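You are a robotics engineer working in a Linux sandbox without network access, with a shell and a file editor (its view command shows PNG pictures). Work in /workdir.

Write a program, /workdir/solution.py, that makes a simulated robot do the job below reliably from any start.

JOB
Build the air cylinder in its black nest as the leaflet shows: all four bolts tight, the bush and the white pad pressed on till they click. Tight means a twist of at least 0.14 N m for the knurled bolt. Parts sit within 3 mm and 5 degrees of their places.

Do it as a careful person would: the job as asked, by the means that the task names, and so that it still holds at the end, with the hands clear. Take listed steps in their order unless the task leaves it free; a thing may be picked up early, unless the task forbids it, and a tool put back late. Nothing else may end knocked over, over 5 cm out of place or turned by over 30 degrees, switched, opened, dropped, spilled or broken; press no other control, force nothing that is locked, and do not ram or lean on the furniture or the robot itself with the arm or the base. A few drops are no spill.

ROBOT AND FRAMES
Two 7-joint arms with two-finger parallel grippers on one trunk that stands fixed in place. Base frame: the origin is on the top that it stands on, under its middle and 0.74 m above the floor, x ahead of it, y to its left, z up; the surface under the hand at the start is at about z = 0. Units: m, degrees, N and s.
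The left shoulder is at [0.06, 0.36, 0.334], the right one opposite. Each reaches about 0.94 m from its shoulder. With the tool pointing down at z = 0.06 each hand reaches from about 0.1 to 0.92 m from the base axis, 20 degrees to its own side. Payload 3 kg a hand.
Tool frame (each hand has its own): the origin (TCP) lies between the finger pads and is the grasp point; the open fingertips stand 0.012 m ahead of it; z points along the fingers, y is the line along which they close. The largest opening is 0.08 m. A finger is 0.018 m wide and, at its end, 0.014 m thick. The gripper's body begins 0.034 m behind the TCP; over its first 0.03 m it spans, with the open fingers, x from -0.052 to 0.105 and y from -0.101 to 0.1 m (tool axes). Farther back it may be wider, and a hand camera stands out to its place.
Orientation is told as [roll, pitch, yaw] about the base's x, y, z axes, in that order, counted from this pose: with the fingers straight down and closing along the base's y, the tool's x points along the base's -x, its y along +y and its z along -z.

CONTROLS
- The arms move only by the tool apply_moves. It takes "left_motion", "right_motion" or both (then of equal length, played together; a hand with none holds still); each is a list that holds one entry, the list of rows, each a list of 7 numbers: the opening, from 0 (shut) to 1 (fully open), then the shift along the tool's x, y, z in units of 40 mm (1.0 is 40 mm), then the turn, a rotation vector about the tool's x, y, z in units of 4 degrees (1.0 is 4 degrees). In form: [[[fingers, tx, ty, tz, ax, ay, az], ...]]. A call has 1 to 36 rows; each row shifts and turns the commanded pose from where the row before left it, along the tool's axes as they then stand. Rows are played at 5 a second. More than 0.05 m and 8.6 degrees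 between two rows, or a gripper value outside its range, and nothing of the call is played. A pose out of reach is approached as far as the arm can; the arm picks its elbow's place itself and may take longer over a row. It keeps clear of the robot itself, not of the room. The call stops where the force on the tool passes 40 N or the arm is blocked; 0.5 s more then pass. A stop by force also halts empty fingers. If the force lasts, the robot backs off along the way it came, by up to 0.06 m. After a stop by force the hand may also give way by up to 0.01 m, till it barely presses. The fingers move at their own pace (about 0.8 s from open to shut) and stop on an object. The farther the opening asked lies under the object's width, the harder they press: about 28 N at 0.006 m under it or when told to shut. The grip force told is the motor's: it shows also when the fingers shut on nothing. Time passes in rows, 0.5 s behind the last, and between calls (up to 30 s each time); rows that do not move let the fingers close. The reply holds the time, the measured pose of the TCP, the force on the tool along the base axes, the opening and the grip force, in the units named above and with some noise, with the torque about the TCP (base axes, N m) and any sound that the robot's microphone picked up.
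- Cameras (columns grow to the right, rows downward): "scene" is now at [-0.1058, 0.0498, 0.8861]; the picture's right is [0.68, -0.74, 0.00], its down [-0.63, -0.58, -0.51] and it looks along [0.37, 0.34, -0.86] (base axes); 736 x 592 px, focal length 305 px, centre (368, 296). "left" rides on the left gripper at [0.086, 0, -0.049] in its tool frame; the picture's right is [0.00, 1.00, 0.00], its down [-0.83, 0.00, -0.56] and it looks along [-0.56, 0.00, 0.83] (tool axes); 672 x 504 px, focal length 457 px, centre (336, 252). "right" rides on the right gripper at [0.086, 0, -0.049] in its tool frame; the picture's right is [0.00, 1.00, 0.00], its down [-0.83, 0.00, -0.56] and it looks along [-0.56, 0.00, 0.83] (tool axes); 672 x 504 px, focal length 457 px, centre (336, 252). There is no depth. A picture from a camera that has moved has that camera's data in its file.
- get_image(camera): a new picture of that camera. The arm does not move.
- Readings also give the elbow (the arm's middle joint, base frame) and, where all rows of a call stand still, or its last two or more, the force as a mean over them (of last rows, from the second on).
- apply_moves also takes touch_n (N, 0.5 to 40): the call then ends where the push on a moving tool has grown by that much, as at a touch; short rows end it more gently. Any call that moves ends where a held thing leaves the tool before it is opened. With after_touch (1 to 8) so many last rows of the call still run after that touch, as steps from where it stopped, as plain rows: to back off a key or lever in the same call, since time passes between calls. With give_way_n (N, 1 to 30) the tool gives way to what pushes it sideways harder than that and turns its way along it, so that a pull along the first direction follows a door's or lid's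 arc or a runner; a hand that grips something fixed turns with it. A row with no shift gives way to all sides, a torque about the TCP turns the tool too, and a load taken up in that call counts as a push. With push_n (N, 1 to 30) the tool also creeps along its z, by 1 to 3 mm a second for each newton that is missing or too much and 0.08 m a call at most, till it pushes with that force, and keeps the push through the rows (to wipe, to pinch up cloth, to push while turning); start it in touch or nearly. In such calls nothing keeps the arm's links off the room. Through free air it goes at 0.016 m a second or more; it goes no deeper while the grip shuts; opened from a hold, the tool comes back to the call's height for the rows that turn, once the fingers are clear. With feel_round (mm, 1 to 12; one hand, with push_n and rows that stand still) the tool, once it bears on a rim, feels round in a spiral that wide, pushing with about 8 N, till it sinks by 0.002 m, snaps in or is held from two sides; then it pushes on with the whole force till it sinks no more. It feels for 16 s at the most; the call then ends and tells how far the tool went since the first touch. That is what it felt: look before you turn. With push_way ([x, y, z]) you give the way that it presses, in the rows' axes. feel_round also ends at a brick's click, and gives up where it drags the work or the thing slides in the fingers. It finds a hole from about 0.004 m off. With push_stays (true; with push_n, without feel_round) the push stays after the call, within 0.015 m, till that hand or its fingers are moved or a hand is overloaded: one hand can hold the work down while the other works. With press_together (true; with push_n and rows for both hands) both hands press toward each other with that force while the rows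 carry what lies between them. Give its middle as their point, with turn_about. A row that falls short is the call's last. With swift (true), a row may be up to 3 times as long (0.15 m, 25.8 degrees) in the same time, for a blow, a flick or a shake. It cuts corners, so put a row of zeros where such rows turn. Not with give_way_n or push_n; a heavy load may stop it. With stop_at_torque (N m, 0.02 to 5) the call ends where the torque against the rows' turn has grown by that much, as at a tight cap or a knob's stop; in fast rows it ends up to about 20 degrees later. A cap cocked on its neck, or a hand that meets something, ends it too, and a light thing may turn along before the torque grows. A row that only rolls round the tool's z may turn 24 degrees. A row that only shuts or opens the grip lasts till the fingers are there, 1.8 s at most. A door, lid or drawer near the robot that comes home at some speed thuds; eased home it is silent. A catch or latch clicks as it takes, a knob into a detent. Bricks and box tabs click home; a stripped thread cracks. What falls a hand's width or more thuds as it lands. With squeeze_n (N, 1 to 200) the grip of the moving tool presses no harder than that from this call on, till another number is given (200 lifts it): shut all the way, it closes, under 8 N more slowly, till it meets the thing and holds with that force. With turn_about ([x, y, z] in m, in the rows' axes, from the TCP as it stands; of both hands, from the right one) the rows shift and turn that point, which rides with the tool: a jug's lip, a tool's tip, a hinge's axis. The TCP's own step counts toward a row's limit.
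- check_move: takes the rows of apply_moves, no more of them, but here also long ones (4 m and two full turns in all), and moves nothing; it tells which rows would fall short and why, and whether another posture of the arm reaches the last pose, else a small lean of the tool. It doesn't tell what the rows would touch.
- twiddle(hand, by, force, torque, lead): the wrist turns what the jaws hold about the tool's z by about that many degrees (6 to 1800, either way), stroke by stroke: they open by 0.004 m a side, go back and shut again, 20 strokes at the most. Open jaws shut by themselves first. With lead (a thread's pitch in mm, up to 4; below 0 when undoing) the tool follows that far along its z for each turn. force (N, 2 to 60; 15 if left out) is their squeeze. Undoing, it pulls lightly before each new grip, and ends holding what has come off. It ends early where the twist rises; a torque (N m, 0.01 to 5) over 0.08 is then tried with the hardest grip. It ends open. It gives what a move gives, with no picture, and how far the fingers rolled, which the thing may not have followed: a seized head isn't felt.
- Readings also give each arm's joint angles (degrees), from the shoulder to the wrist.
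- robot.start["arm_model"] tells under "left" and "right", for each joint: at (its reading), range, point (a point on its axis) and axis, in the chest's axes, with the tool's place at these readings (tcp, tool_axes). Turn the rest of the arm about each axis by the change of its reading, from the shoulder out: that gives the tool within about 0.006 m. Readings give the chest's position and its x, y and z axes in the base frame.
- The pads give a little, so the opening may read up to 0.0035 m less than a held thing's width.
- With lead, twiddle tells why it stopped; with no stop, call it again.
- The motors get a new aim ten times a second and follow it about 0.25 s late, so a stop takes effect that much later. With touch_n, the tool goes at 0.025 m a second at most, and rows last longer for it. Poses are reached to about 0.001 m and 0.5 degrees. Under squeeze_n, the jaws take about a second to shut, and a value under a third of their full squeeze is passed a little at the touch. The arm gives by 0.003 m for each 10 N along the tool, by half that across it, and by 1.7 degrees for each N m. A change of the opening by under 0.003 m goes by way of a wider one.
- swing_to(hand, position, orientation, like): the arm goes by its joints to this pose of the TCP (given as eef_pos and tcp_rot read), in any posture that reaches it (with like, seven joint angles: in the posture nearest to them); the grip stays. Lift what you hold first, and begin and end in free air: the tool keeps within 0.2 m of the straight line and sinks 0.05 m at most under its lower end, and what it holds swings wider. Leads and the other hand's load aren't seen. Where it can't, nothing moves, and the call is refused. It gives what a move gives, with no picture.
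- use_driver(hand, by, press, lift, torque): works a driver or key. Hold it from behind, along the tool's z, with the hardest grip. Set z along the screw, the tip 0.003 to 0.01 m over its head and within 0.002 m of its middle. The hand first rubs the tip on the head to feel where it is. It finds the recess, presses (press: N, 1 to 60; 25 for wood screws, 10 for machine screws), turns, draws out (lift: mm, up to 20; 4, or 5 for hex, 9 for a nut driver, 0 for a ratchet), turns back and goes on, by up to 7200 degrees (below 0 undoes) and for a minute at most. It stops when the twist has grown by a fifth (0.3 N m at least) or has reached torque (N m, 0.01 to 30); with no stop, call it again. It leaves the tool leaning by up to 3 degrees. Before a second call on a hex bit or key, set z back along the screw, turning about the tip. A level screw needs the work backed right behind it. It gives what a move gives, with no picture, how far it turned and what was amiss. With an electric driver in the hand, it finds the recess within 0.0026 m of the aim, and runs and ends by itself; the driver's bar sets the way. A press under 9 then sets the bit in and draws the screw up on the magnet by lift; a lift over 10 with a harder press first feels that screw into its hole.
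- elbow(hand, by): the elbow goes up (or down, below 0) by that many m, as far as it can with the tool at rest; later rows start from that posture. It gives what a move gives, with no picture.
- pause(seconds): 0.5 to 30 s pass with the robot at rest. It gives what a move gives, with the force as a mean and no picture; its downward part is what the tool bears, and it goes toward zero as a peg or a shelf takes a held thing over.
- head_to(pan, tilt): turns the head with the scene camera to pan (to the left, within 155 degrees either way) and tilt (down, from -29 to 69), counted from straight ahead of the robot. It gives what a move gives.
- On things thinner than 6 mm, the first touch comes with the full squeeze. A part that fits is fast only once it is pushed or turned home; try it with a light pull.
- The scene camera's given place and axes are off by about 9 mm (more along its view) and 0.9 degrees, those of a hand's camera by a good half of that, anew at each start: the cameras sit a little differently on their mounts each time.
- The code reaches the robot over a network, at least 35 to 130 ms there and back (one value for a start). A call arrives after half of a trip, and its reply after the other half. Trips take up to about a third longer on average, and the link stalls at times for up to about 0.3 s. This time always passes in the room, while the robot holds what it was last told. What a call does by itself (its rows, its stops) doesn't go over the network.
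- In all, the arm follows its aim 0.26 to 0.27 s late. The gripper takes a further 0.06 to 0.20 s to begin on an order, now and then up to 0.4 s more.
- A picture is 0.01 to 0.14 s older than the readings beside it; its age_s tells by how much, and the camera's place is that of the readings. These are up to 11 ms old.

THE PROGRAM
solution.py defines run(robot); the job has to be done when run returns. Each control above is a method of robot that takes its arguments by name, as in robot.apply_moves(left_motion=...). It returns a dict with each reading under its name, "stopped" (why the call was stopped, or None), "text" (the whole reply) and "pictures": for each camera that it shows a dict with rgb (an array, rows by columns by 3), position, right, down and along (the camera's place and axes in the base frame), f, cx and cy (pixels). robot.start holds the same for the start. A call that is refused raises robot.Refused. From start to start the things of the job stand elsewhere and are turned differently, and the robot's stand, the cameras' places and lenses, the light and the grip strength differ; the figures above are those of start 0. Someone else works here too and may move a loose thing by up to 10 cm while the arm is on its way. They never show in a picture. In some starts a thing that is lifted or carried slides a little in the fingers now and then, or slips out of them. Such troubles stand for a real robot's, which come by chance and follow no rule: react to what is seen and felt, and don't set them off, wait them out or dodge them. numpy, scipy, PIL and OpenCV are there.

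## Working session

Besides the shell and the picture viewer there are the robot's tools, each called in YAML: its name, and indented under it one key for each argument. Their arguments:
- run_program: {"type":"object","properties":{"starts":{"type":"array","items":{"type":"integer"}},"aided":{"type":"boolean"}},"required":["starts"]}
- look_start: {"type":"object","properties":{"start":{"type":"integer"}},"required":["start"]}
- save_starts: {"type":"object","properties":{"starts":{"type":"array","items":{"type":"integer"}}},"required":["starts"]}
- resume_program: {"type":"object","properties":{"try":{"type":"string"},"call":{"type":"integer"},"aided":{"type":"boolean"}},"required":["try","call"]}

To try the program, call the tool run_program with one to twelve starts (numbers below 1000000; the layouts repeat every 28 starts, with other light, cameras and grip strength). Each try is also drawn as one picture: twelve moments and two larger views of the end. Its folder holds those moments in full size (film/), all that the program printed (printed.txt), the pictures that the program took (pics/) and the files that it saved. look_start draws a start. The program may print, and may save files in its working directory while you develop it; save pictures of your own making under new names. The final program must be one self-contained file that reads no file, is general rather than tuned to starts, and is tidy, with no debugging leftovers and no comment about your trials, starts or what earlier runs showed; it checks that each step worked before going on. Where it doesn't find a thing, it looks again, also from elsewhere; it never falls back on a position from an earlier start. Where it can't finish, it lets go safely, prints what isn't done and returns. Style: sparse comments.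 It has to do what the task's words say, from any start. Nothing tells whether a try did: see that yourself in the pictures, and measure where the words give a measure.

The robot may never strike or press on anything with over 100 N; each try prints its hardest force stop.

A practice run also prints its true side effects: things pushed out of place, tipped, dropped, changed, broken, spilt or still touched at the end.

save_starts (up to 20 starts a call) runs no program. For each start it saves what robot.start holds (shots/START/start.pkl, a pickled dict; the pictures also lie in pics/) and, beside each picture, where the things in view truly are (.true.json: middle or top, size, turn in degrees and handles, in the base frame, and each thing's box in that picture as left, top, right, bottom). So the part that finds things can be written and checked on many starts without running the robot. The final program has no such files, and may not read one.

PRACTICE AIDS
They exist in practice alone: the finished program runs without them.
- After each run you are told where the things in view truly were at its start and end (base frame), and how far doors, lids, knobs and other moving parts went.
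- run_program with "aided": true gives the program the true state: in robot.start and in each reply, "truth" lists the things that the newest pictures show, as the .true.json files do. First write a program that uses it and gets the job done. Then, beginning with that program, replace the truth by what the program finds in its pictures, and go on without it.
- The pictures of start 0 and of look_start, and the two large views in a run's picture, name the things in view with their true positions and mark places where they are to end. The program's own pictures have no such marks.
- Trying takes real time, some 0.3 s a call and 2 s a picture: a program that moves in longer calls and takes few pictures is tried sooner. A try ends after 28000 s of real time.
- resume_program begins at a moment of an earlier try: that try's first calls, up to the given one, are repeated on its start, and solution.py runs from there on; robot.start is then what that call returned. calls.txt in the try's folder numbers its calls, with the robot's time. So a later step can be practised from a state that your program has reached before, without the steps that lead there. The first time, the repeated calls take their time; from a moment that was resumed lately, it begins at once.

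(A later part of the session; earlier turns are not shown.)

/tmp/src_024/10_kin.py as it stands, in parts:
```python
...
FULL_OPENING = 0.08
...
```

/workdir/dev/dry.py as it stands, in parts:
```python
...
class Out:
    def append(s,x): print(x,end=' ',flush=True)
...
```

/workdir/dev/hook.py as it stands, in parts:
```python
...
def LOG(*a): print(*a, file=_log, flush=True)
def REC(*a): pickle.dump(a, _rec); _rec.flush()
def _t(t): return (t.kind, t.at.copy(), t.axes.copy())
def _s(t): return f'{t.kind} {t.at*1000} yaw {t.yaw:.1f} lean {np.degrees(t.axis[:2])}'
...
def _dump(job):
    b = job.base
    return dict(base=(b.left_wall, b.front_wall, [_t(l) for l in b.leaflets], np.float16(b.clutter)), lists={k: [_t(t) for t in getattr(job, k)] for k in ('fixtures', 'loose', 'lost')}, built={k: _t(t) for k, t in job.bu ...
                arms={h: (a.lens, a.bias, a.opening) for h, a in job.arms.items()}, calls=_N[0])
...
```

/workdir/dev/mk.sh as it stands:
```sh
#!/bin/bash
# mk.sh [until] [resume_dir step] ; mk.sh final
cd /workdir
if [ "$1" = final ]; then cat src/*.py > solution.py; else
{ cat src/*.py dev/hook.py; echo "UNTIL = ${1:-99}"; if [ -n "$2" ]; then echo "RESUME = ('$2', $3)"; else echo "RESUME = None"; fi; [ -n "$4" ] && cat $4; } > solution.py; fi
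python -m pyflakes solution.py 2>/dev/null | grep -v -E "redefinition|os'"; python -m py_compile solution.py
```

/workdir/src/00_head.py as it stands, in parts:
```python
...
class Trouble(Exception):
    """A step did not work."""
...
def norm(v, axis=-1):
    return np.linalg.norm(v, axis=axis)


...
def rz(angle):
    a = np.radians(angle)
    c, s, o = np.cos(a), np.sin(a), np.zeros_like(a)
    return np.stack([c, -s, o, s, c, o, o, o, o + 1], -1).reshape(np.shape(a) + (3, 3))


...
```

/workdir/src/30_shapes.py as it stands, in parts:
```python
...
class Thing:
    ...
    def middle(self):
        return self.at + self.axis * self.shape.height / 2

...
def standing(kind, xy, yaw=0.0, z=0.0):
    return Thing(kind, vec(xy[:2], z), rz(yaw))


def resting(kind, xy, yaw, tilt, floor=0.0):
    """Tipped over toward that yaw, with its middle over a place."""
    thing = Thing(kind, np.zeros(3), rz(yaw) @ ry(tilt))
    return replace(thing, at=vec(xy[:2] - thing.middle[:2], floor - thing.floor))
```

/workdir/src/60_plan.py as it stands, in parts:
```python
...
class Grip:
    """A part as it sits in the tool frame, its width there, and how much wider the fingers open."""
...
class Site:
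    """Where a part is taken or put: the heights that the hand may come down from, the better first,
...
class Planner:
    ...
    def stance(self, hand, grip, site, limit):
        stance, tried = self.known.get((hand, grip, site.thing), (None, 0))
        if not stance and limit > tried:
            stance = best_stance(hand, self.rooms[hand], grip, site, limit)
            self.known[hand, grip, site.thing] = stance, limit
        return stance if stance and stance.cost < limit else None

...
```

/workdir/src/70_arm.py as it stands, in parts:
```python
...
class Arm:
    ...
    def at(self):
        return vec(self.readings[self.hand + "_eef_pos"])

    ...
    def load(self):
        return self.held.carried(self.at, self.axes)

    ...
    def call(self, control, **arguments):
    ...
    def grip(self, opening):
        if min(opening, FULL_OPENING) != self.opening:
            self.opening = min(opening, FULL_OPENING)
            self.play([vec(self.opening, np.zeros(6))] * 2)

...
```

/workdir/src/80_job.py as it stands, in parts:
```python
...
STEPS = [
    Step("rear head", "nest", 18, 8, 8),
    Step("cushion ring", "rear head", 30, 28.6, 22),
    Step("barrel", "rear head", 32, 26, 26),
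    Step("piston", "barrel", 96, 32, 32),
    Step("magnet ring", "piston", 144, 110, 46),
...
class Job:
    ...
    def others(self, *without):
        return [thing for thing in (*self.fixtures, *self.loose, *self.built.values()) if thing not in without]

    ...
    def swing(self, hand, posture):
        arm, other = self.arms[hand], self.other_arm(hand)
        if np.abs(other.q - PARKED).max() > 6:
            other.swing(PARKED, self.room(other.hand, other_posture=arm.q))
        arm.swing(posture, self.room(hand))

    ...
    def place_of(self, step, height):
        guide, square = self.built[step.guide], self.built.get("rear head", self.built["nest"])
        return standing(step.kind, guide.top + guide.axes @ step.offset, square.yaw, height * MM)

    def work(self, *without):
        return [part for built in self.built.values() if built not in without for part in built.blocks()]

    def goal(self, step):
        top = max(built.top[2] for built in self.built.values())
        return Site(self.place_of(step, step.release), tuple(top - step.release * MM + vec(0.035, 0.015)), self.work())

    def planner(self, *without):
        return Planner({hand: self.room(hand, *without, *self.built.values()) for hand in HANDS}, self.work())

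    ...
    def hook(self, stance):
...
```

```bash
cd /workdir && cat dev/hook.py; cat src/50_find.py
```

```text
# ======== development hooks
import pickle, time, traceback, sys, os
np.set_printoptions(suppress=True, precision=1, linewidth=200)
_log = open('log.txt', 'w'); _rec = open('rec.pkl', 'wb'); _N = [0]; _V = [0]; _last = {}
def LOG(*a): print(*a, file=_log, flush=True)
def REC(*a): pickle.dump(a, _rec); _rec.flush()
def _t(t): return (t.kind, t.at.copy(), t.axes.copy())
def _s(t): return f'{t.kind} {t.at*1000} yaw {t.yaw:.1f} lean {np.degrees(t.axis[:2])}'
class Proxy:
    def __init__(s, r): s.r = r; s.start = r.start; s.Refused = r.Refused
    def __getattr__(s, name):
        def f(**k):
            _N[0] += 1
            try: rep = getattr(s.r, name)(**k)
            except s.r.Refused as e: LOG(_N[0], name, 'REFUSED', e, k.get('like') and np.round(k['like'])); raise
            h = k.get('hand') or k.get('camera') or ('left' if 'left_motion' in k else 'right' if 'right_motion' in k else None)
            if name == 'get_image': _last['truth'] = rep.get('truth'); return rep
            if not h: return rep
            std = ('stop', 'stopped', 'text', 'clock', 'pictures', 'truth', 'chest', 'head pan', 'left', 'right')
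            extra = {a: b for a, b in rep.items() if not a.startswith(std)}
            q = np.array(rep[h + '_joint angles']); rows = k.pop(h + '_motion', None)
            arg = f"dq {np.abs(q - k['like']).max():.0f}" if name == 'swing_to' else str({a: np.round(np.float64(b), 2).tolist() for a, b in k.items() if a != 'hand'})[1:-1]
            if rows: r = np.array(rows[0]); arg += f' o{r[-1,0]*80:.0f} d{r[:,1:4].sum(0)*40} r{r[:,4:].sum(0)*4}'
            LOG(f"  {_N[0]} {rep['clock']:.0f}s {name[:5]} {h[0]} {arg} -> {np.array(rep[h+'_eef_pos'])*1000} {np.array(rep[h+'_tcp_rot'])} F{np.array(rep[h+'_force'])} T{np.array(rep[h+'_ft_torque'])*100} w{rep[h+'_width']*1000:.1f} q{q.round().astype(int)}", (rep['stopped'] or '')[:110], extra or '')
            return rep
        return f
_view0 = View.__init__
def _view(s, picture, lens, opening, balls):
    _view0(s, picture, lens, opening, balls); s.id = _N[0]
    REC('view', s.id, dict(picture, rgb=cv2.imencode('.png', s.rgb)[1]), lens.copy(), opening, balls, _last.get('truth'))
View.__init__ = _view
_fit0 = fit
def fit(thing, views, doubts, others=(), **k):
    r = _fit0(thing, views, doubts, others, **k)
    if len(views) < 5 and thing.kind != 'pads':
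        REC('fit', _t(thing), [v.id for v in views], doubts, [_t(o) for o in others], _t(r[0]), r[1], sys._getframe(1).f_code.co_name)
        tr = [t for t in _last.get('truth') or [] if t['name'].endswith(thing.kind)]
        tr = min(tr, key=lambda t: norm(t['centre'] - r[0].middle)) if tr else None
        LOG('fit', sys._getframe(1).f_code.co_name, [v.id for v in views], _s(r[0]), 'moved', (r[0].at - thing.at) * 1000, f'c {r[1]:.2f}', f"TRUE {np.array(tr['centre'])*1000} z{tr['foot_top_z']} yaw {tr['yaw']} tilt {tr['tilt']}" if tr else '')
    return r
def _trace(name):
    f0 = getattr(Job, name)
    def f(s, *a, **k):
        LOG('>>', name, *[_s(x) if isinstance(x, Thing) else f'stance {x.site.thing.kind} {x.hand} rise {x.rise*1000:.0f} {x.at*1000} {Rotation.from_matrix(x.axes @ DOWN).as_euler("xyz", degrees=True)} q{x.posture.round()} cost {x.cost:.1f} held {x.grip.held.middle*1000}' if isinstance(x, Stance) else x.name if isinstance(x, Step) else x if isinstance(x, str) else '' for x in a])
        try: return f0(s, *a, **k)
        except Trouble as e: LOG('!! TROUBLE in', name, e); raise
    setattr(Job, name, f)
for _n in ('take', 'put', 'set_down', 'tighten', 'search', 'press', 'run_down', 'draw', 'hook'):
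    if hasattr(Job, _n): _trace(_n)
def _dump(job):
    b = job.base
    return dict(base=(b.left_wall, b.front_wall, [_t(l) for l in b.leaflets], np.float16(b.clutter)), lists={k: [_t(t) for t in getattr(job, k)] for k in ('fixtures', 'loose', 'lost')}, built={k: _t(t) for k, t in job.built.items()},
                arms={h: (a.lens, a.bias, a.opening) for h, a in job.arms.items()}, calls=_N[0])
_do0, _survey0, _run0 = Job.do, Job.survey, run
def _do(s, step):
    k = STEPS.index(step)
    if k < _last.get('from', 0): return
    pickle.dump(_dump(s), open(f'state{k}.pkl', 'wb')); LOG(f'==== step {k} {step.kind} after call {_N[0]} real {time.time() - _last["t0"]:.0f} cpu {time.process_time():.0f}')
    if k > UNTIL: raise SystemExit
    return _do0(s, step)
def _survey(s):
    if not RESUME:
        _survey0(s); REC('lens', {h: a.lens for h, a in s.arms.items()}); LOG('lens', *[a.lens * [1e3, 1e3, 1e3, 10, 10, 10] for a in s.arms.values()]); return
    d = pickle.load(open(f'/workdir/runs/{RESUME[0]}/state{RESUME[1]}.pkl', 'rb')); _last['from'] = RESUME[1]; _N[0] = d['calls']
    b = d['base']; s.base = Room(b[0], b[1], tuple(Thing(*l) for l in b[2]), clutter=np.float32(b[3])); s.built = {k: Thing(*t) for k, t in d['built'].items()}
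    for k, l in d['lists'].items(): setattr(s, k, [Thing(*t) for t in l])
    for h, a in s.arms.items(): a.lens, a.bias, a.opening = d['arms'][h]
Job.do, Job.survey = _do, _survey
def run(robot):
    _last['t0'] = time.time()
    try: _run0(Proxy(robot))
    except SystemExit: pass
    except Exception: LOG(traceback.format_exc()); print(traceback.format_exc()[-300:])
    LOG('END real', time.time() - _last['t0'])

_go0 = Arm.go
def _go(s, at, axes=None, **k):
    r = _go0(s, at, axes, **k)
    LOG('    err', (s.at - at) * 1000, turn_of(s.axes @ s.aim_axes.T), *(['foot', s.load.at * 1000] if s.held else []))
    return r
Arm.go = _go
# ---------------------------------------------------------------- finding things

# Each kind's colour, the height in mm at which its outline is sought, and the yaws to try.
LOOKS = {
    "leaflet": ("light", 3, np.arange(-10, 11)),
    "nest": ("dark", 7, np.arange(-90, 90, 6)),
    "rear head": ("blue", 23, np.arange(0, 90, 6)),
    "front head": ("light", 21, np.arange(0, 90, 6)),
    "bolt": ("dark", 121, [0]),
    "cushion ring": ("yellow", 9, [0]),
    "wiper ring": ("red", 8, [0]),
    "spring": ("green", 30, [0]),
    "bush": ("copper", 20, [0]),
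    "magnet ring": ("dark", 8, [0]),
    "pad": ("light", 20, [0]),
    "barrel": ("light", 69, [0]),
    "piston": ("light", 13, [0]),
}
BOLT_FOOT = 6 * MM
CELL, COARSE = 1.5 * MM, 2.5 * MM


def unhidden(view, ignored):
    """Pixels that show neither the robot nor one of some things."""
    mask = view.open_pixels()
    for thing in ignored:
        points = thing.balls()[:, :3]
        points += 3 * MM * unit(points - thing.middle)
        if thing.kind == "leaflet":
            face = grid((0, 1.01), (-0.51, 0.52), 0.034)[..., [0, 1, 0]].reshape(-1, 3)
            points = thing.at + face * (LEAFLET_LEAN * LEAFLET_HEIGHT, LEAFLET_WIDTH, LEAFLET_HEIGHT) @ thing.axes.T
        points = points[(points - view.eye) @ view.axes[:, 2] > 0.02]
        if len(points):
            cv2.fillConvexPoly(mask, cv2.convexHull(np.int32(view.project(points))), 0)
    return mask


def colour_share(views, name, points, ignored=()):
    """The share of the views that have the colour at each point."""
    total, count = np.zeros((2, *points.shape[:-1]), np.float32)
    for view in views:
        pixels = view.project(points)
        shown = view.sample(unhidden(view, ignored), pixels, cv2.INTER_NEAREST)
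        total += shown * view.sample(view.colour(name), pixels)
        count += shown
    return total / np.maximum(count, min(len(views), 3) / 2 + 0.5)


def stencil(kind, yaw):
    """Weights that add up a colour inside the kind's outline and take it off around the outline."""
    shape = SHAPES[kind]
    reach = (int(shape.radius / CELL) + 5) * CELL
    points = grid((-reach, reach + CELL / 2), (-reach, reach + CELL / 2), CELL, LOOKS[kind][1] * MM) @ rz(yaw)
    face, outline = shape.holds(points), shape.bodies[0].holds(points, 0)
    around = ndimage.binary_dilation(outline, iterations=4) & ~outline
    return np.float32(face / face.sum() - around / around.sum())


def candidates(kind, views, xs, ys, leaflets=(), others=(), count=3, foot=0.0):
    """Places within a range where a standing thing of that kind seems to be, as (merit, thing), best first."""
    colour, height, yaws = LOOKS[kind]
    points = grid(xs, ys, CELL, foot + height * MM)
    share = colour_share(views, colour, points, leaflets)
    response, best_yaw = np.zeros((2, *share.shape))
    for yaw in yaws:
        this = cv2.filter2D(share, -1, stencil(kind, yaw))
        best_yaw[this > response] = yaw
        response = np.maximum(response, this)
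    for other in others:
        response[other.shape.bodies[0].holds(other.local(points) * (1, 1, 0), 5 * MM)] = 0
    found = []
    while len(found) < count and response.max() > 0.12:
        peak = np.unravel_index(response.argmax(), response.shape)
        turns = {"nest": (0, 180), "rear head": (0, 90, 180, 270)}.get(kind, (0,))
        guesses = [standing(kind, points[peak], best_yaw[peak] + turn, foot) for turn in turns]
        if kind == "rear head":
            port = MM * grid((-41, -31), (-4, 4.1), 1, 15)
            guesses = [max(guesses, key=lambda head: -colour_share(views, "wood", head.at + port @ head.axes.T).mean()
                           - colour_share(views, "blue", head.at + port @ head.axes.T).mean())]
        doubts = level(3 * MM, (yaws[1] - yaws[0]) * 0.7 if len(yaws) > 1 else 0)
        thing, contrast = max((fit(guess, views, doubts, others) for guess in guesses), key=lambda pair: pair[1])
        found.append((response[peak] * contrast ** 2, thing))
        response[norm((points - thing.at)[..., :2]) < 1.5 * thing.shape.radius] = 0
    return sorted(found, key=lambda pair: -pair[0])


class Haze:
    """How much of a kind's colour the views have at each point of the space over a part of the table."""

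    def __init__(self, kind, views, xs, ys, room, others):
        self.part, colour = standing(kind, (0, 0)), LOOKS[kind][0]
        self.thickest = {"bolt": 0.114 * UP, "piston": 0.007 * UP}.get(kind, self.part.middle)
        self.points = grid(xs, ys, COARSE)[:, :, None] + np.arange(0, 0.17, COARSE)[:, None] * UP
        alike = [other for other in others if other.kind in LOOKS and LOOKS[other.kind][0] == colour]
        self.share = ndimage.gaussian_filter(colour_share(views, colour, self.points, [*room.leaflets, *alike]) ** 2, 0.8)
        self.lumps = ndimage.gaussian_filter(self.share, 0.4 * self.part.shape.radius / COARSE)
        dense = self.lumps >= min(0.12, self.lumps.max())
        self.lumps[dense] *= room.gap(self.points[dense, None], 0) > 0

    def peaks(self, height=None):
        lumps = self.lumps * (np.abs(self.points[..., 2] - height) <= COARSE / 2 if height else 1)
        for _ in range(3):
            if lumps.max() > max(0.4 * self.lumps.max(), 0.12):
                peak = self.points[np.unravel_index(lumps.argmax(), lumps.shape)]
                lumps[norm(self.points[:, :, 0, :2] - peak[:2]) < 2 * self.part.shape.radius] = 0
                yield vec(peak[:2], height or peak[2])

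    def poses(self, axes, height=None):
        """Poses with some of those axes, well apart, in which most of the part lies in its colour."""
        shape = self.part.shape
        body = np.array(shape.bodies[0].rims() if shape.is_square else self.part.balls())[:, :3] - self.thickest
        body = body[np.linspace(0, len(body) - 1, 30).astype(int)] @ axes.swapaxes(1, 2)
        steps = np.linspace(-0.6, 0.6, 11 if height else 5) * shape.radius
        for peak in self.peaks(height):
            anchors = peak + np.array(list(itertools.product(steps, steps, [0] if height else steps)))
            cells = np.float32((anchors - self.points[0, 0, 0])[:, None, None] + body) / COARSE
            merit = ndimage.map_coordinates(self.share, np.moveaxis(cells, -1, 0), order=0).mean(-1)
            merit[cells[..., 2].min(-1) < -1] = 0
            enough = max(0.7 * merit.max(), 0.15)
            for _ in range(9):
                i, j = np.unravel_index(merit.argmax(), merit.shape)
                if merit[i, j] > enough:
                    yield Thing(self.part.kind, anchors[i] - axes[j] @ self.thickest, axes[j])
                merit[:, axes[:, :, 2] @ axes[j, :, 2] > 0.9] = 0


def fallen_tilts(kind):
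    return {LYING_TILT[kind], *([] if kind in (*REVERSIBLE, "piston", "bolt") else [90.0, 180.0])}


def fallen_candidates(kind, views, xs, ys, room, others):
    """Poses in which a part seems to lie on the table, or to stand or lean on other things; each with a weight."""
    haze, shape = Haze(kind, views, xs, ys, room, others), SHAPES[kind]
    pace = np.degrees(6 * MM / norm(haze.part.balls()[:, :3] - haze.thickest).max())
    yaws = rz(np.arange(0, 360, pace / 2))
    spins = rz(np.arange(0, 360 if kind == "rear head" else 1, 90))
    for tilt in fallen_tilts(kind):
        for pose in haze.poses(yaws @ ry(tilt), resting(kind, (0, 0), 0, tilt).at[2] + haze.thickest @ ry(tilt)[2]):
            doubts = twists(rz(pose.yaw).T[:2] * [[4 * MM + 0.05 * shape.height], [4 * MM]], [1.5 * pace * UP])
            yield from ((fit(replace(pose, axes=pose.axes @ spin), views, doubts, others)[0], 1.0) for spin in spins)
    for pose in haze.poses(yaws):
        doubts = twists(MM * np.diag([4, 4, 10]), [pace * UP] * shape.is_square)
        yield from ((fit(replace(pose, axes=pose.axes @ spin), views, doubts, others, 4)[0], 0.9) for spin in spins)
    for pose in haze.poses((yaws[::2, None] @ ry(np.linspace(0, 180, int(180 / pace) + 2))).reshape(-1, 3, 3)):
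        doubts = twists(4 * MM * np.eye(3), 1.2 * pace * pose.axes.T[:2 + shape.is_square])
        yield fit(fit(pose, views, doubts, others, 5)[0], views, doubts / 2, others, 5)[0], 0.8


def evidence(thing, views, others):
    """How much speaks for a pose, and the mean contrast of its edges."""
    seen = [Edges(thing, view, others) for view in views]
    contrast = np.sqrt(np.hstack([0, *[edges.nearest(np.zeros(len(edges.points)), 1.0)[1] for edges in seen]]))
    return (contrast - 0.2).sum(), contrast.sum() / (len(contrast) + 20)


def settled(thing):
    """The same pose, made exact where it is close to standing upright or to resting on the table."""
    axis = -thing.axis if thing.kind in REVERSIBLE and thing.tilt > 90 else thing.axis
    yaw = thing.yaw if abs(axis[2]) > 0.99 else np.degrees(np.arctan2(axis[1], axis[0]))
    for tilt in (0.0, *fallen_tilts(thing.kind)):
        rest = resting(thing.kind, thing.middle, yaw, tilt)
        if norm(rest.middle - thing.middle) + norm(rest.axis - axis) * thing.size < 4 * MM:
            return rest
    tilt = 0.0 if axis[2] > 0.99 else np.degrees(np.arctan2(norm(axis[:2]), axis[2]))
    pose = resting(thing.kind, thing.middle, yaw, tilt)
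    return pose.shifted(thing.middle - pose.middle)


def sighting(kind, views, centre, reach, room, others, seats):
    """The likeliest pose of a part near a place, with the contrast of its edges."""
    xs, ys = centre[:2, None] + (-reach, reach)
    upright = candidates(kind, views, xs, ys, room.leaflets, others, 3, BOLT_FOOT * (kind == "bolt"))
    found = [(thing, 1.0) for _, thing in upright] + list(fallen_candidates(kind, views, xs, ys, room, others))
    found += [(fit(seat, views, level(3 * MM), others)[0], 1.2) for seat in seats]
    if not found:
        return None, 0.0
    best = max(found, key=lambda pair: evidence(pair[0], views, others)[0] * pair[1])[0]
    return settled(best), evidence(best, views, others)[1]


def is_gone(thing, view, others):
    """Whether the view shows bare wood where the thing should be."""
    reach = thing.shape.radius
    face = grid((-reach, reach), (-reach, reach), reach / 8, LOOKS[thing.kind][1] * MM)
    points = thing.at + face[thing.shape.holds(face)] @ thing.axes.T
    shown = view.shows(points)
    for other in others:
        shown[shown] = ~other.hides(points[shown], view.eye)
    return (shown.mean() > 0.7 and view.sample(view.colour("wood"), view.project(points[shown])).mean() > 0.7
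            and fit(thing, [view], level(1.5 * MM), others)[1] < 0.22)


def table_edge(views):
    """How far to the left the table's wood is seen to go."""
    points = grid((0.1, 0.45), (0.4, 1.0), 2 * MM)
    wood = sum(view.sample(view.colour("wood") * view.open_pixels(), view.project(points)) > 0.8 for view in views)
    rows = np.count_nonzero(wood, 0) > 20
    return points[0, np.argmin(np.append(rows, False)) - 1, 1] if rows[0] else 0.0


def clutter_heights(views, room):
    """For each cell of the table, how high things without a model may reach: up to where wood shows behind."""
    points = grid(*np.c_[FIELD_FROM, FIELD_TO][:2], VOXEL)
    woods = [np.uint8(view.colour("wood") > 0.5) * view.open_pixels() for view in views]
    woods = [cv2.erode(cv2.medianBlur(wood, 3), np.ones((5, 5))) for wood in woods]
    free = np.array([sum(view.sample(wood, view.project(points + z * UP), cv2.INTER_NEAREST)
                         for view, wood in zip(views, woods)) for z in np.arange(0, LEAFLET_HEIGHT, VOXEL)]) > 0
    heights = np.argmax(np.concatenate([free[:-2] & free[1:-1] & free[2:], np.ones_like(free[:1])]), 0) * VOXEL
    unseen = sum(view.sample(unhidden(view, room.leaflets), view.project(points), cv2.INTER_NEAREST)
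                 * view.shows(points + 3 * VOXEL * UP) for view in views) < 2
    x, y = points[..., 0], points[..., 1]
    gap = replace(room, blocks=(*room.blocks, *ARM_FEET)).gap(points[..., None, :], 0)
    heights[unseen | (gap < 0.012) | (x < 0.03) | (y > room.left_wall - 0.04)] = 0
    heights[(gap < 0.05) & ~ndimage.binary_opening(heights > 0, np.ones((2, 2)))] = 0
    for leaflet in room.leaflets:
        heights[unseen & (x > leaflet.at[0]) & (y < leaflet.at[1] - LEAFLET_WIDTH - 0.05)] = LEAFLET_HEIGHT
    return heights


def clutter_field(heights):
    """Distances to the clutter. Tall things are given more room, as leads may hang from them."""
    tall = ndimage.grey_dilation(ndimage.grey_opening(heights * (heights > 0.15), size=3), size=7)
    levels = np.arange(FIELD_FROM[2], FIELD_TO[2], VOXEL)
    taken = levels < np.maximum(heights, tall)[..., None]
    return np.float32((ndimage.distance_transform_edt(~taken) - 0.6) * VOXEL)
```

```bash
cd /workdir && cat > dev/e11.py <<'EOF'
def _layout(job):
    P = {t.kind: t.at[:2] for t in job.others()}
    def d(n):
        K = pickle.load(open(f'/workdir/data/det{n}.pkl', 'rb'))['known']
        return sum(norm(at[:2] - P[k]) for k, at, yaw in K if k in ('piston', 'barrel', 'nest', 'spring'))
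    return min(range(28), key=d)
exec(open('/workdir/dev/modes.py').read())
_survey1, _take1, _fasten1 = Job.survey, Job.take, Job.fasten
def _survey2(s):
    _survey1(s); _last['layout'] = n = _layout(s); _last['mode'] = MODES.get(n, {}); _last['dropped'] = set(); LOG('MODE', n, _last['mode'])
_rng = np.random.default_rng(SEED)
def _take2(s, stance):
    _take1(s, stance); arm = s.arms[stance.hand]; kind = arm.held.kind
    step = next(x for x in STEPS if x.name not in s.built); mode = _last['mode'].get(step.name)
    if not mode or step.kind != kind or step.name in _last['dropped']: return
    _last['dropped'].add(step.name); grip = Grip(arm.held, FULL_OPENING - .012); ways = s.planner(); best = None
    spots = [p for p in s.spots(standing('piston' if kind == 'bolt' else kind, (0, 0))) if p.yaw == 0]; g = s.goal(step); hi = g.thing.at[2] + g.rises[0]
    if mode == 'level': sites = [Site(standing(kind, p.at, y, _rng.uniform(.08, .16)), (.01,), s.work()) for p in spots[:4] for y in (0, 45)]
    if mode == 'tilted': sites = [Site(resting(kind, p.at, y, 75 if kind != 'front head' else 100, .04), (.01,), s.work()) for p in spots[:4] for y in range(0, 360, 30)] + [Site(resting(kind, p.at, y, 60, .05), (.01,), s.work()) for p in spots[:4] for y in range(0, 360, 30)]
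    if mode == 'work': sites = [Site(standing(kind, g.thing.at + rz(_rng.uniform(0, 360))[0] * _rng.uniform(.012, .045), g.thing.yaw + 20, hi), (.01,), s.work()) for _ in range(3)]
    if mode == 'mid': sites = [Site(standing(kind, (g.thing.at + s.taken.at) / 2, y, (hi + .07) / 2 + z), (.01,), s.work()) for y in (0, 45) for z in (0.02, .08)]
    for site in sites: best = ways.stance(arm.hand, grip, site, best.cost - .3 if best else 30) or best
    if not best: LOG('NO DROP STANCE'); return
    s.swing(arm.hand, best.posture); LOG('TEST DROP', mode, _s(arm.load)); s.lost.append(arm.load); arm.held = None; arm.grip(FULL_OPENING); arm.call('pause', seconds=2)
    raise Trouble('test drop ' + step.name)
_do1 = Job.do
def _do2(s, step):
    try: _do1(s, step)
    except Trouble as e:
        LOG('STEP FAILED', step.name, e); print('STEP FAILED', step.name, e)
        for a in s.arms.values(): a.held = None; a.grip(FULL_OPENING)
        s.lost.clear(); s.built[step.name] = s.place_of(step, step.seat)
        if step.kind in ('rear head', 'barrel', 'piston', 'front head'): raise
ATTEMPTS = 6
Job.survey, Job.take, Job.do = _survey2, _take2, _do2
Job.fasten = lambda s, b: _fasten1(s, b) if _last['layout'] in FASTEN else None
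EOF
python - <<'EOF'
import re
p='/workdir/dev/hook.py'
s=open(p).read()
s=s.replace("'run_down', 'draw', 'hook'):","'run_down', 'draw', 'hook', 'reseat', 'recover', 'find_hole', 'confirm'):")
s+='''
_search0, _look0 = Job.search, Job.look
def _look(s, hand):
    v = _look0(s, hand); _last.setdefault('seen', []).append((v.id, _last.get('truth'))); return v
def _search(s, part, step):
    _last['seen'] = []; found = None
    try:
        found = _search0(s, part, step); return found
    finally:
        tr = None
        for _, T in _last['seen']:
            c = [t for t in T or [] if t['name'].endswith(part.kind) and not any(o.kind == part.kind and norm(o.middle - t['centre']) < .012 for o in s.others())]
            tr = min(c, key=lambda t: norm((found or part).middle[:2] - t['centre'][:2])) if c else tr
        REC('search', _t(part), [i for i, _ in _last['seen']], [_t(o) for o in s.others()], found and _t(found), tr, step.name, _dump(s))
        LOG('>> SEARCHED', found and _s(found), found and f'tilt {found.tilt:.0f} middle {found.middle * 1000}', 'from', part.middle * 1000, tr and f"TRUE {np.array(tr['centre'])*1000} z{tr['foot_top_z']} yaw {tr['yaw']} tilt {tr['tilt']}", [i for i, _ in _last['seen']])
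Job.search, Job.look = _search, _look
'''
open(p,'w').write(s)
EOF
cat src/60_plan.py
```

```text
# ---------------------------------------------------------------- choosing grips and postures

# How far below its top, in mm, the fingertips take each part, and how wide it is there.
HOLDS = {"rear head": (12, 58), "cushion ring": (5, 26), "barrel": (22, 38), "piston": (24, 10),
         "magnet ring": (7.5, 28), "spring": (16, 21.5), "front head": (12, 58), "bush": (8, 24),
         "bolt": (14, 17.6), "wiper ring": (7.5, 20), "pad": (11, 22)}
# How far from its foot a fallen part may be taken, where that is not its middle, and how wide it is there.
FALLEN_HOLDS = {"barrel": ((35, 38), (52, 38)), "piston": ((67, 10), (87, 10), (30, 10), (7, 31)),
                "spring": ((28, 21.5),), "bush": ((17, 24), (2, 16)), "bolt": ((115, 17.6), (78, 6), (30, 6))}
PORT_HEIGHT, PORT_ROOM = 0.012, 0.007
FINGER_PLAY, STROKE_PLAY = 0.012, 0.005
FINGER_END = vec(0.009, 0.014, TIP)
HOVER = 0.07
RELAY_COST, COST_LIMIT = 2.0, 30.0


@dataclass(eq=False)
class Grip:
    """A part as it sits in the tool frame, its width there, and how much wider the fingers open."""
    held: Thing
    width: float
    cost: float = 0.0
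    play: float = FINGER_PLAY

    @property
    def opening(self):
        return min(self.width + self.play, FULL_OPENING)

    def tool_for(self, thing, spin):
        axes = rz(spin) @ thing.axes @ self.held.axes.T
        return thing.middle - axes @ self.held.middle, axes

    @cached_property
    def sideways(self):
        """The same with the part off to one side, for a finger to push it to the middle."""
        room = (FULL_OPENING - self.opening) / 2
        return [Grip(self.held.shifted(vec(0, aside, 0)), self.width, self.cost + 2.5, self.play + 2 * abs(aside))
                for aside in (room / 2, -room / 2, room, -room) if abs(aside) > 4 * MM]


def grip_at(part, tip, axes, cost, width=None):
    return Grip(part.in_tool(tip - TIP * axes[:, 2], axes), width or HOLDS[part.kind][1] * MM, cost)


@cache
def standing_grips(kind, depth, handicap=0.0):
    height, inset, found = SHAPES[kind].height, min(depth / 2, TIP), []
    turns = range(0, 360, 90) if kind == "rear head" else [0]
    offsets = [0] if kind == "bolt" else vec(0, 1, -1) * (0.012 if "head" in kind else 3.5 * MM)
    for turn, pitch, offset in itertools.product(turns, range(-60, 61, 6), offsets):
        axes, over_port = tool_axes(turn, pitch), turn % 180 > 0
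        corner = inset * np.cos(np.radians(pitch)) + 7.5 * MM * abs(np.sin(np.radians(pitch)))
        contact = max(min(height - depth + corner, height - 2.5 * MM), corner + 1.5 * MM)
        tip = PORT_HEIGHT * UP - PORT_ROOM * axes[:, 2] if over_port else contact * UP + inset * axes[:, 2]
        cost = handicap + 0.5 * over_port + 0.2 * bool(pitch) + abs(pitch) / 40 + bool(offset)
        found.append(grip_at(standing(kind, (0, 0)), tip + offset * rz(turn)[:, 0], axes, cost))
    return sorted(found, key=lambda grip: grip.cost)


@cache
def fallen_grips(kind, tilt):
    """Across the part, or at a higher cost, from end to end."""
    part, found = resting(kind, (0, 0), 0, tilt), []
    over_port = 0.018 * UP * part.shape.is_square * abs(part.axis[0])
    holds = ([(0, part.at + along * MM * part.axis, width * MM) for along, width in FALLEN_HOLDS.get(kind, ())]
             or [(0, part.middle + over_port, None)])
    if kind == "piston":
        holds.append((90, part.at + 7 * MM * part.axis + 0.013 * UP, 0.0135))
    elif kind not in ("spring", "bolt") and abs(tilt - 90) < 25:
        holds.append((90, part.middle + over_port, np.ptp(part.shape.rims[:, :3] @ part.axes[0])))
    for (turn, contact, width), flip, pitch in itertools.product(holds, (0, 180), range(-54, 55, 6)):
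        axes = tool_axes(turn + flip, pitch)
        inset = (contact[2] - 1.5 * MM - FINGER_END[0] * abs(axes[2, 0])) / -axes[2, 2]
        found.append(grip_at(part, contact + min(inset, 5 * MM) * axes[:, 2], axes, (abs(pitch) + turn) / 80, width))
    return sorted(found, key=lambda grip: grip.cost)


def grips(part):
    """The ways to hold a part, the plainest first."""
    if part.is_fallen:
        return fallen_grips(part.kind, round(part.tilt))
    depth, is_long = HOLDS[part.kind][0] * MM, part.kind in ("barrel", "piston", "spring")
    return standing_grips(part.kind, depth) + (standing_grips(part.kind, 0.011, 2.0) if is_long else [])


def fingertip_holds(part):
    """The ways to bear on a low part with a corner of the shut fingers."""
    points = part.balls()[:, :3]
    spot = points[points[:, 2] > points[:, 2].max() - MM].mean(0)
    for pitch, roll in itertools.product(range(-42, 43, 12), (8, -8, 16, -16, 22, -22)):
        axes = tool_axes(0, pitch) @ turned(vec(roll, 0, 0))
        yield Grip(part.in_tool(spot + axes @ (FINGER_END * np.sign(axes[2])), axes), 0, abs(roll) / 20, 0)


@dataclass(eq=False)
class Site:
    """Where a part is taken or put: the heights that the hand may come down from, the better first,
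    the work that the fingers may come close to, and how far the part is to be turned either way or drawn along."""
    thing: Thing
    rises: tuple
    work: tuple = ()
    spins: tuple = ()
    sweep: float = 0.0
    slide: tuple = (0.0, 0.0, 0.0)


@dataclass
class Stance:
    """A tool pose at a site, reached straight down from a posture that lies higher by the rise."""
    hand: str
    grip: Grip
    site: Site
    at: np.ndarray
    axes: np.ndarray
    rise: float
    posture: np.ndarray
    cost: float

    def gap(self, thing):
        """How near the arm comes to a thing."""
        balls = hand_balls(self.hand, self.grip.opening)
        links = arm_balls(self.hand, lowered(self.hand, self.posture[None], self.rise)[-1, 0])
        centres, radii = np.vstack([placed(balls, self.at, self.axes), links]), np.r_[balls[:, 3], ARM_R]
        return (block_gaps(thing.blocks(), np.linspace(centres, centres + self.site.slide, 9)).min(-1) - radii).min()


def followed(hand, q, ats, axes):
    """The postures that an arm goes through as its tool follows some poses."""
    passed = []
    for at, goal in zip(ats, axes):
        for _ in range(2):
            J, (p, R) = jacobian(hand, q), tool_pose(hand, q)
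            error = np.c_[at - p, np.cross(R, goal, axis=-2).sum(-1) / 2]
            q = q + np.degrees(J.swapaxes(1, 2) @ np.linalg.solve(J @ J.swapaxes(1, 2) + 1e-5 * np.eye(6),
                                                                  error[..., None]))[..., 0]
        passed.append(q)
    return np.array(passed)


def lowered(hand, q, drop):
    at, axes = tool_pose(hand, q[0])
    return followed(hand, q, between(at, at - drop * UP, 0.025), itertools.repeat(axes))


def strain(q):
    """A cost that grows near the joints' limits and away from the plain elbow-up posture."""
    room = np.minimum(q - np.maximum(Q_MIN, (-180, -180, -180, 34, -180, -180, -360)), Q_MAX - q)
    room = (room * (1, 1, 1, 1.6, 1, 1, 0.7)).min(-1)
    cost = 3 * np.clip(1 - room / 20, 0, 1) ** 2 + np.abs(q[..., 2]) / 90 + np.abs(q[..., 4]) / 150
    return np.where(room > 4, cost + 1.5 * (q[..., 5] < 5), np.inf)


def crowding(gap, enough):
    return np.where(gap >= 0, 2 * np.clip(1 - gap / enough, 0, 1) ** 2, np.inf)


def cramp(hand, room, grip, site, ats, axes):
    """The cost of the hand's nearness to other things, for each row of poses."""
    balls = hand_balls(hand, grip.opening)
    centres = placed(balls, ats, axes)
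    close = np.min([centres[..., 2], *np.moveaxis(block_gaps(site.work, centres), -1, 0)], (0, 2)) - balls[:, 3]
    gap = np.minimum(room.gap(centres, balls[:, 3]).min(1), close[:, balls[:, 2] < -0.035].min(1))
    blocked = close.min(1) < MM * bool(site.sweep)
    if grip.opening and abs(grip.held.middle[1]) > 3 * MM:
        pushed = site.thing.middle * (1, 1, 0) - grip.held.middle[1] * axes[:, 0, :, 1]
        blocked |= block_gaps([*room.blocks, *site.work], pushed).min(-1) < HOLDS[site.thing.kind][1] * MM / 2
    return np.where(blocked, np.inf, crowding(gap - 3 * MM, 0.015))


def best_stance(hand, room, grip, site, limit=COST_LIMIT):
    """The cheapest stance with that grip; None if none is under the limit."""
    spins = site.spins or np.arange(0, 360, site.thing.symmetry or 7.5)
    middle = int(np.ceil(site.sweep / 13 + norm(site.slide) / 0.02))
    shares = np.linspace(-1, 1, 2 * middle + 1)
    ats, axes = grip.tool_for(site.thing, np.add.outer(spins, shares * site.sweep))
    if limit <= grip.cost or axes[0, 0, 2, 2] > -0.15:
        return None
    ats, best = ats + np.outer(np.maximum(shares, 0), site.slide), None
    cramps = cramp(hand, room, grip, site, ats, axes)
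    for (extra, rise), k in itertools.product(enumerate(site.rises), np.argsort(cramps)):
        cost, pose = grip.cost + cramps[k] + 1.5 * extra, (ats[k, middle], axes[k, middle])
        q = postures(hand, pose[0] + rise * UP, pose[1], 3.0) if cost < limit else np.zeros((0, 7))
        q = q[cost + strain(q) + 0.2 < limit]
        if not len(q):
            continue
        passed = lowered(hand, q, rise)
        costs = cost + room.dislike(q) + np.abs(np.diff(passed, axis=0)).max((0, 2)) / 20
        swept = [followed(hand, passed[-1], ats[k, middle::way], axes[k, middle::way])[-1] for way in (1, -1) if middle]
        passed = np.array([passed[0], passed[len(passed) // 2], passed[-1], *swept])
        costs += strain(passed).max(0) * (2 if site.sweep else 1)
        passed, costs = passed[:, costs < limit], costs[costs < limit]
        if len(costs):
            costs += crowding(room.spare(hand, passed).min(0), 0.025)
            if costs.min() < limit:
                limit = costs.min()
                best = Stance(hand, grip, site, *pose, rise, passed[0, costs.argmin()], limit)
    return best


@dataclass
class Move:
    """One carry of a part, or without a put, a draw along the table. Its cost includes what has to follow."""
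    take: Stance
    put: Stance = None
    cost: float = 0.0


class Planner:
    """Plans the moves of one part, in the rooms that the two arms have."""

    def __init__(self, rooms, work):
        self.rooms, self.work, self.known = rooms, work, {}

    def site(self, thing, any_yaw=False):
        near = block_gaps(self.work, thing.middle * (1, 1, 0)) < 0
        clear = max([0, *np.array(self.work)[near, 6] - thing.floor]) + 0.015
        low = HOVER if thing.kind == "bolt" else HOLDS[thing.kind][0] * MM + 0.018
        rises = sorted({max(HOVER, clear), max(low, clear)}, reverse=True)
        return Site(thing, rises, self.work, range(0, 360, 15) if any_yaw else ())

    def stance(self, hand, grip, site, limit):
        stance, tried = self.known.get((hand, grip, site.thing), (None, 0))
        if not stance and limit > tried:
            stance = best_stance(hand, self.rooms[hand], grip, site, limit)
            self.known[hand, grip, site.thing] = stance, limit
        return stance if stance and stance.cost < limit else None

    def cheapest(self, choices, limit=COST_LIMIT):
        best = None
        for hand, grip, site in choices:
            best = self.stance(hand, grip, site, best.cost if best else limit) or best
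        return best

    def lift(self, hand, grip, site, limit):
        approaches = [grip, *grip.sideways] if site.thing.is_low or site.thing.is_fallen else [grip]
        return self.cheapest(((hand, approach, site) for approach in approaches), limit)

    def lifts(self, part, limit):
        """The ways to take a part, as (grip, stance)."""
        site = self.site(part)
        for grip, hand in itertools.product(grips(part), HANDS):
            if take := self.lift(hand, grip, site, limit):
                limit = limit if part.is_fallen else min(limit, take.cost + 3)
                yield grip, take

    def is_handy(self, part, limit):
        site = self.site(part)
        return any(self.stance(hand, grip, site, limit) for grip in grips(part) if grip.cost < 1 for hand in HANDS)

    def direct(self, part, goal, limit=COST_LIMIT):
        best, site = None, self.site(part)
        for grip, hand in itertools.product(grips(part), HANDS):
            put = self.stance(hand, grip, goal, limit - grip.cost)
            if take := put and self.lift(hand, grip, site, limit - put.cost):
                limit = take.cost + put.cost
                best = Move(take, put, limit)
        return best

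    def relay(self, part, spots, goal=None, limit=COST_LIMIT):
        """To the one of the free spots from which the goal is reached best."""
        lifts, best = sorted(self.lifts(part, limit - RELAY_COST), key=lambda lift: lift[1].cost), None
        if goal:
            spots = [spot.moved(vec(0, 0, 0, yaw * UP)) for spot in spots for yaw in range(0, spot.symmetry or 1, 30)]
        for spot in spots if lifts else ():
            cost, site = RELAY_COST + abs(wrap(spot.tilt, 90)) / 8, self.site(spot, any_yaw=not goal)
            if goal:
                onward = self.direct(spot, goal, limit - cost - lifts[0][1].cost)
                cost += onward.cost if onward else np.inf
            for grip, take in lifts:
                if put := self.stance(take.hand, grip, site, limit - cost - take.cost):
                    limit = cost + take.cost + put.cost
                    best = Move(take, put, limit)
        return best

    def slides(self, part):
        """Short ways along the table to where a part can be taken."""
        floor = replace(self.rooms["left"], blocks=(*self.rooms["left"].blocks, *self.work))
        slides = [length * rz(angle)[0] for length in (0.1, 0.06, 0.03) for angle in range(0, 360, 20)]
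        gaps = floor.gap(np.linspace(0, slides, 9, axis=1)[:, :, None] + part.balls()[:, :3] * (1, 1, 0), 0)
        rolling = norm(np.cross(unit(np.array(slides)), part.axis))
        for k in np.argsort(0.2 * norm(slides) + 0.1 * rolling - np.minimum(gaps[:, -1], 0.055)):
            if gaps[k].min() >= min(gaps[k, 0], 5 * MM) and self.is_handy(part.shifted(slides[k]), 6):
                yield slides[k]

    def draw(self, part, slide):
        best, site = None, replace(self.site(part, True), slide=slide)
        for hold, hand in itertools.product(fingertip_holds(part), HANDS):
            best = best_stance(hand, self.rooms[hand], hold, site, best.cost if best else 8) or best
        return best and Move(best)


def turning_stance(rooms, site, heading, depth, sweeps):
    """The stance for the longest strokes on a bolt that lies in that heading from the rod."""
    best, limit = None, COST_LIMIT
    for sweep, grip, hand in itertools.product(sweeps, standing_grips("bolt", depth), HANDS):
        spins = [heading + side + aside for side in (0, 180) for aside in range(sweep - 50, 51 - sweep, 10)]
        grip = replace(grip, cost=4 * grip.cost + 100 / sweep, play=STROKE_PLAY)
        if stance := best_stance(hand, rooms[hand], grip, replace(site, spins=spins, sweep=sweep), limit):
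            best, limit = stance, stance.cost
    return best


def righting_tilts(part):
    """The tilts at which a fallen part may be set down, for it to tip the rest of a quarter turn back."""
    steady = 0.6 * np.degrees(np.arctan2(part.shape.radius, part.shape.height / 2))
    if part.tilt > 135:
        return [90, 99, 108] + [114, 119] * (not part.shape.is_square)
    if part.kind == "bolt" or part.kind == "bush" and part.tilt > 45:
        return []
    return [tilt for tilt in (0, 8, 16, 26, 34) if tilt <= steady * part.is_fallen]


def free_spots(room, part, ys, tilts):
    """Some places on the table, well apart, with room for a part and the hand."""
    points = grid((0.16, 0.47), ys, 0.01).reshape(-1, 1, 3)
    gap = room.gap(points + 5 * MM * UP, part.size if max(tilts, default=0) > 45 else part.shape.radius)
    merit = np.minimum(gap, 0.04) + 0.5 * np.minimum(room.gap(points + 0.1 * UP, 0), 0.13)
    merit[gap < 0.015] = 0
    spots = []
    while len(spots) < 10 and merit.max() > 0:
        spots.append(points[merit.argmax(), 0])
        merit[norm(points[:, 0] - spots[-1]) < 0.07] = 0
    return [resting(part.kind, spot, 0, tilt) for tilt in tilts for spot in spots]
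```

```bash
cd /workdir && cat > dev/modes.py <<'EOF'
SEED = 2
FASTEN = (8, 24, 4)
MODES = {10: {'bolt 1':'level', 'pad':'level'}, 11: {'spring':'tilted', 'bush':'level'}, 12: {'piston':'level', 'wiper ring': 'work'},
 13: {'rear head':'tilted', 'bolt 2':'work'}, 14: {'barrel':'tilted','front head':'level'}, 16: {'cushion ring':'work', 'bolt 4': 'mid'},
 7: {'magnet ring':'work','bush':'work'}, 19: {'spring':'work', 'front head':'mid'}, 3: {'piston':'mid','pad':'work'}}
EOF
dev/mk.sh 99 "" 0 dev/e11.py; python -c "
import solution"
```

```text
(no output)
```

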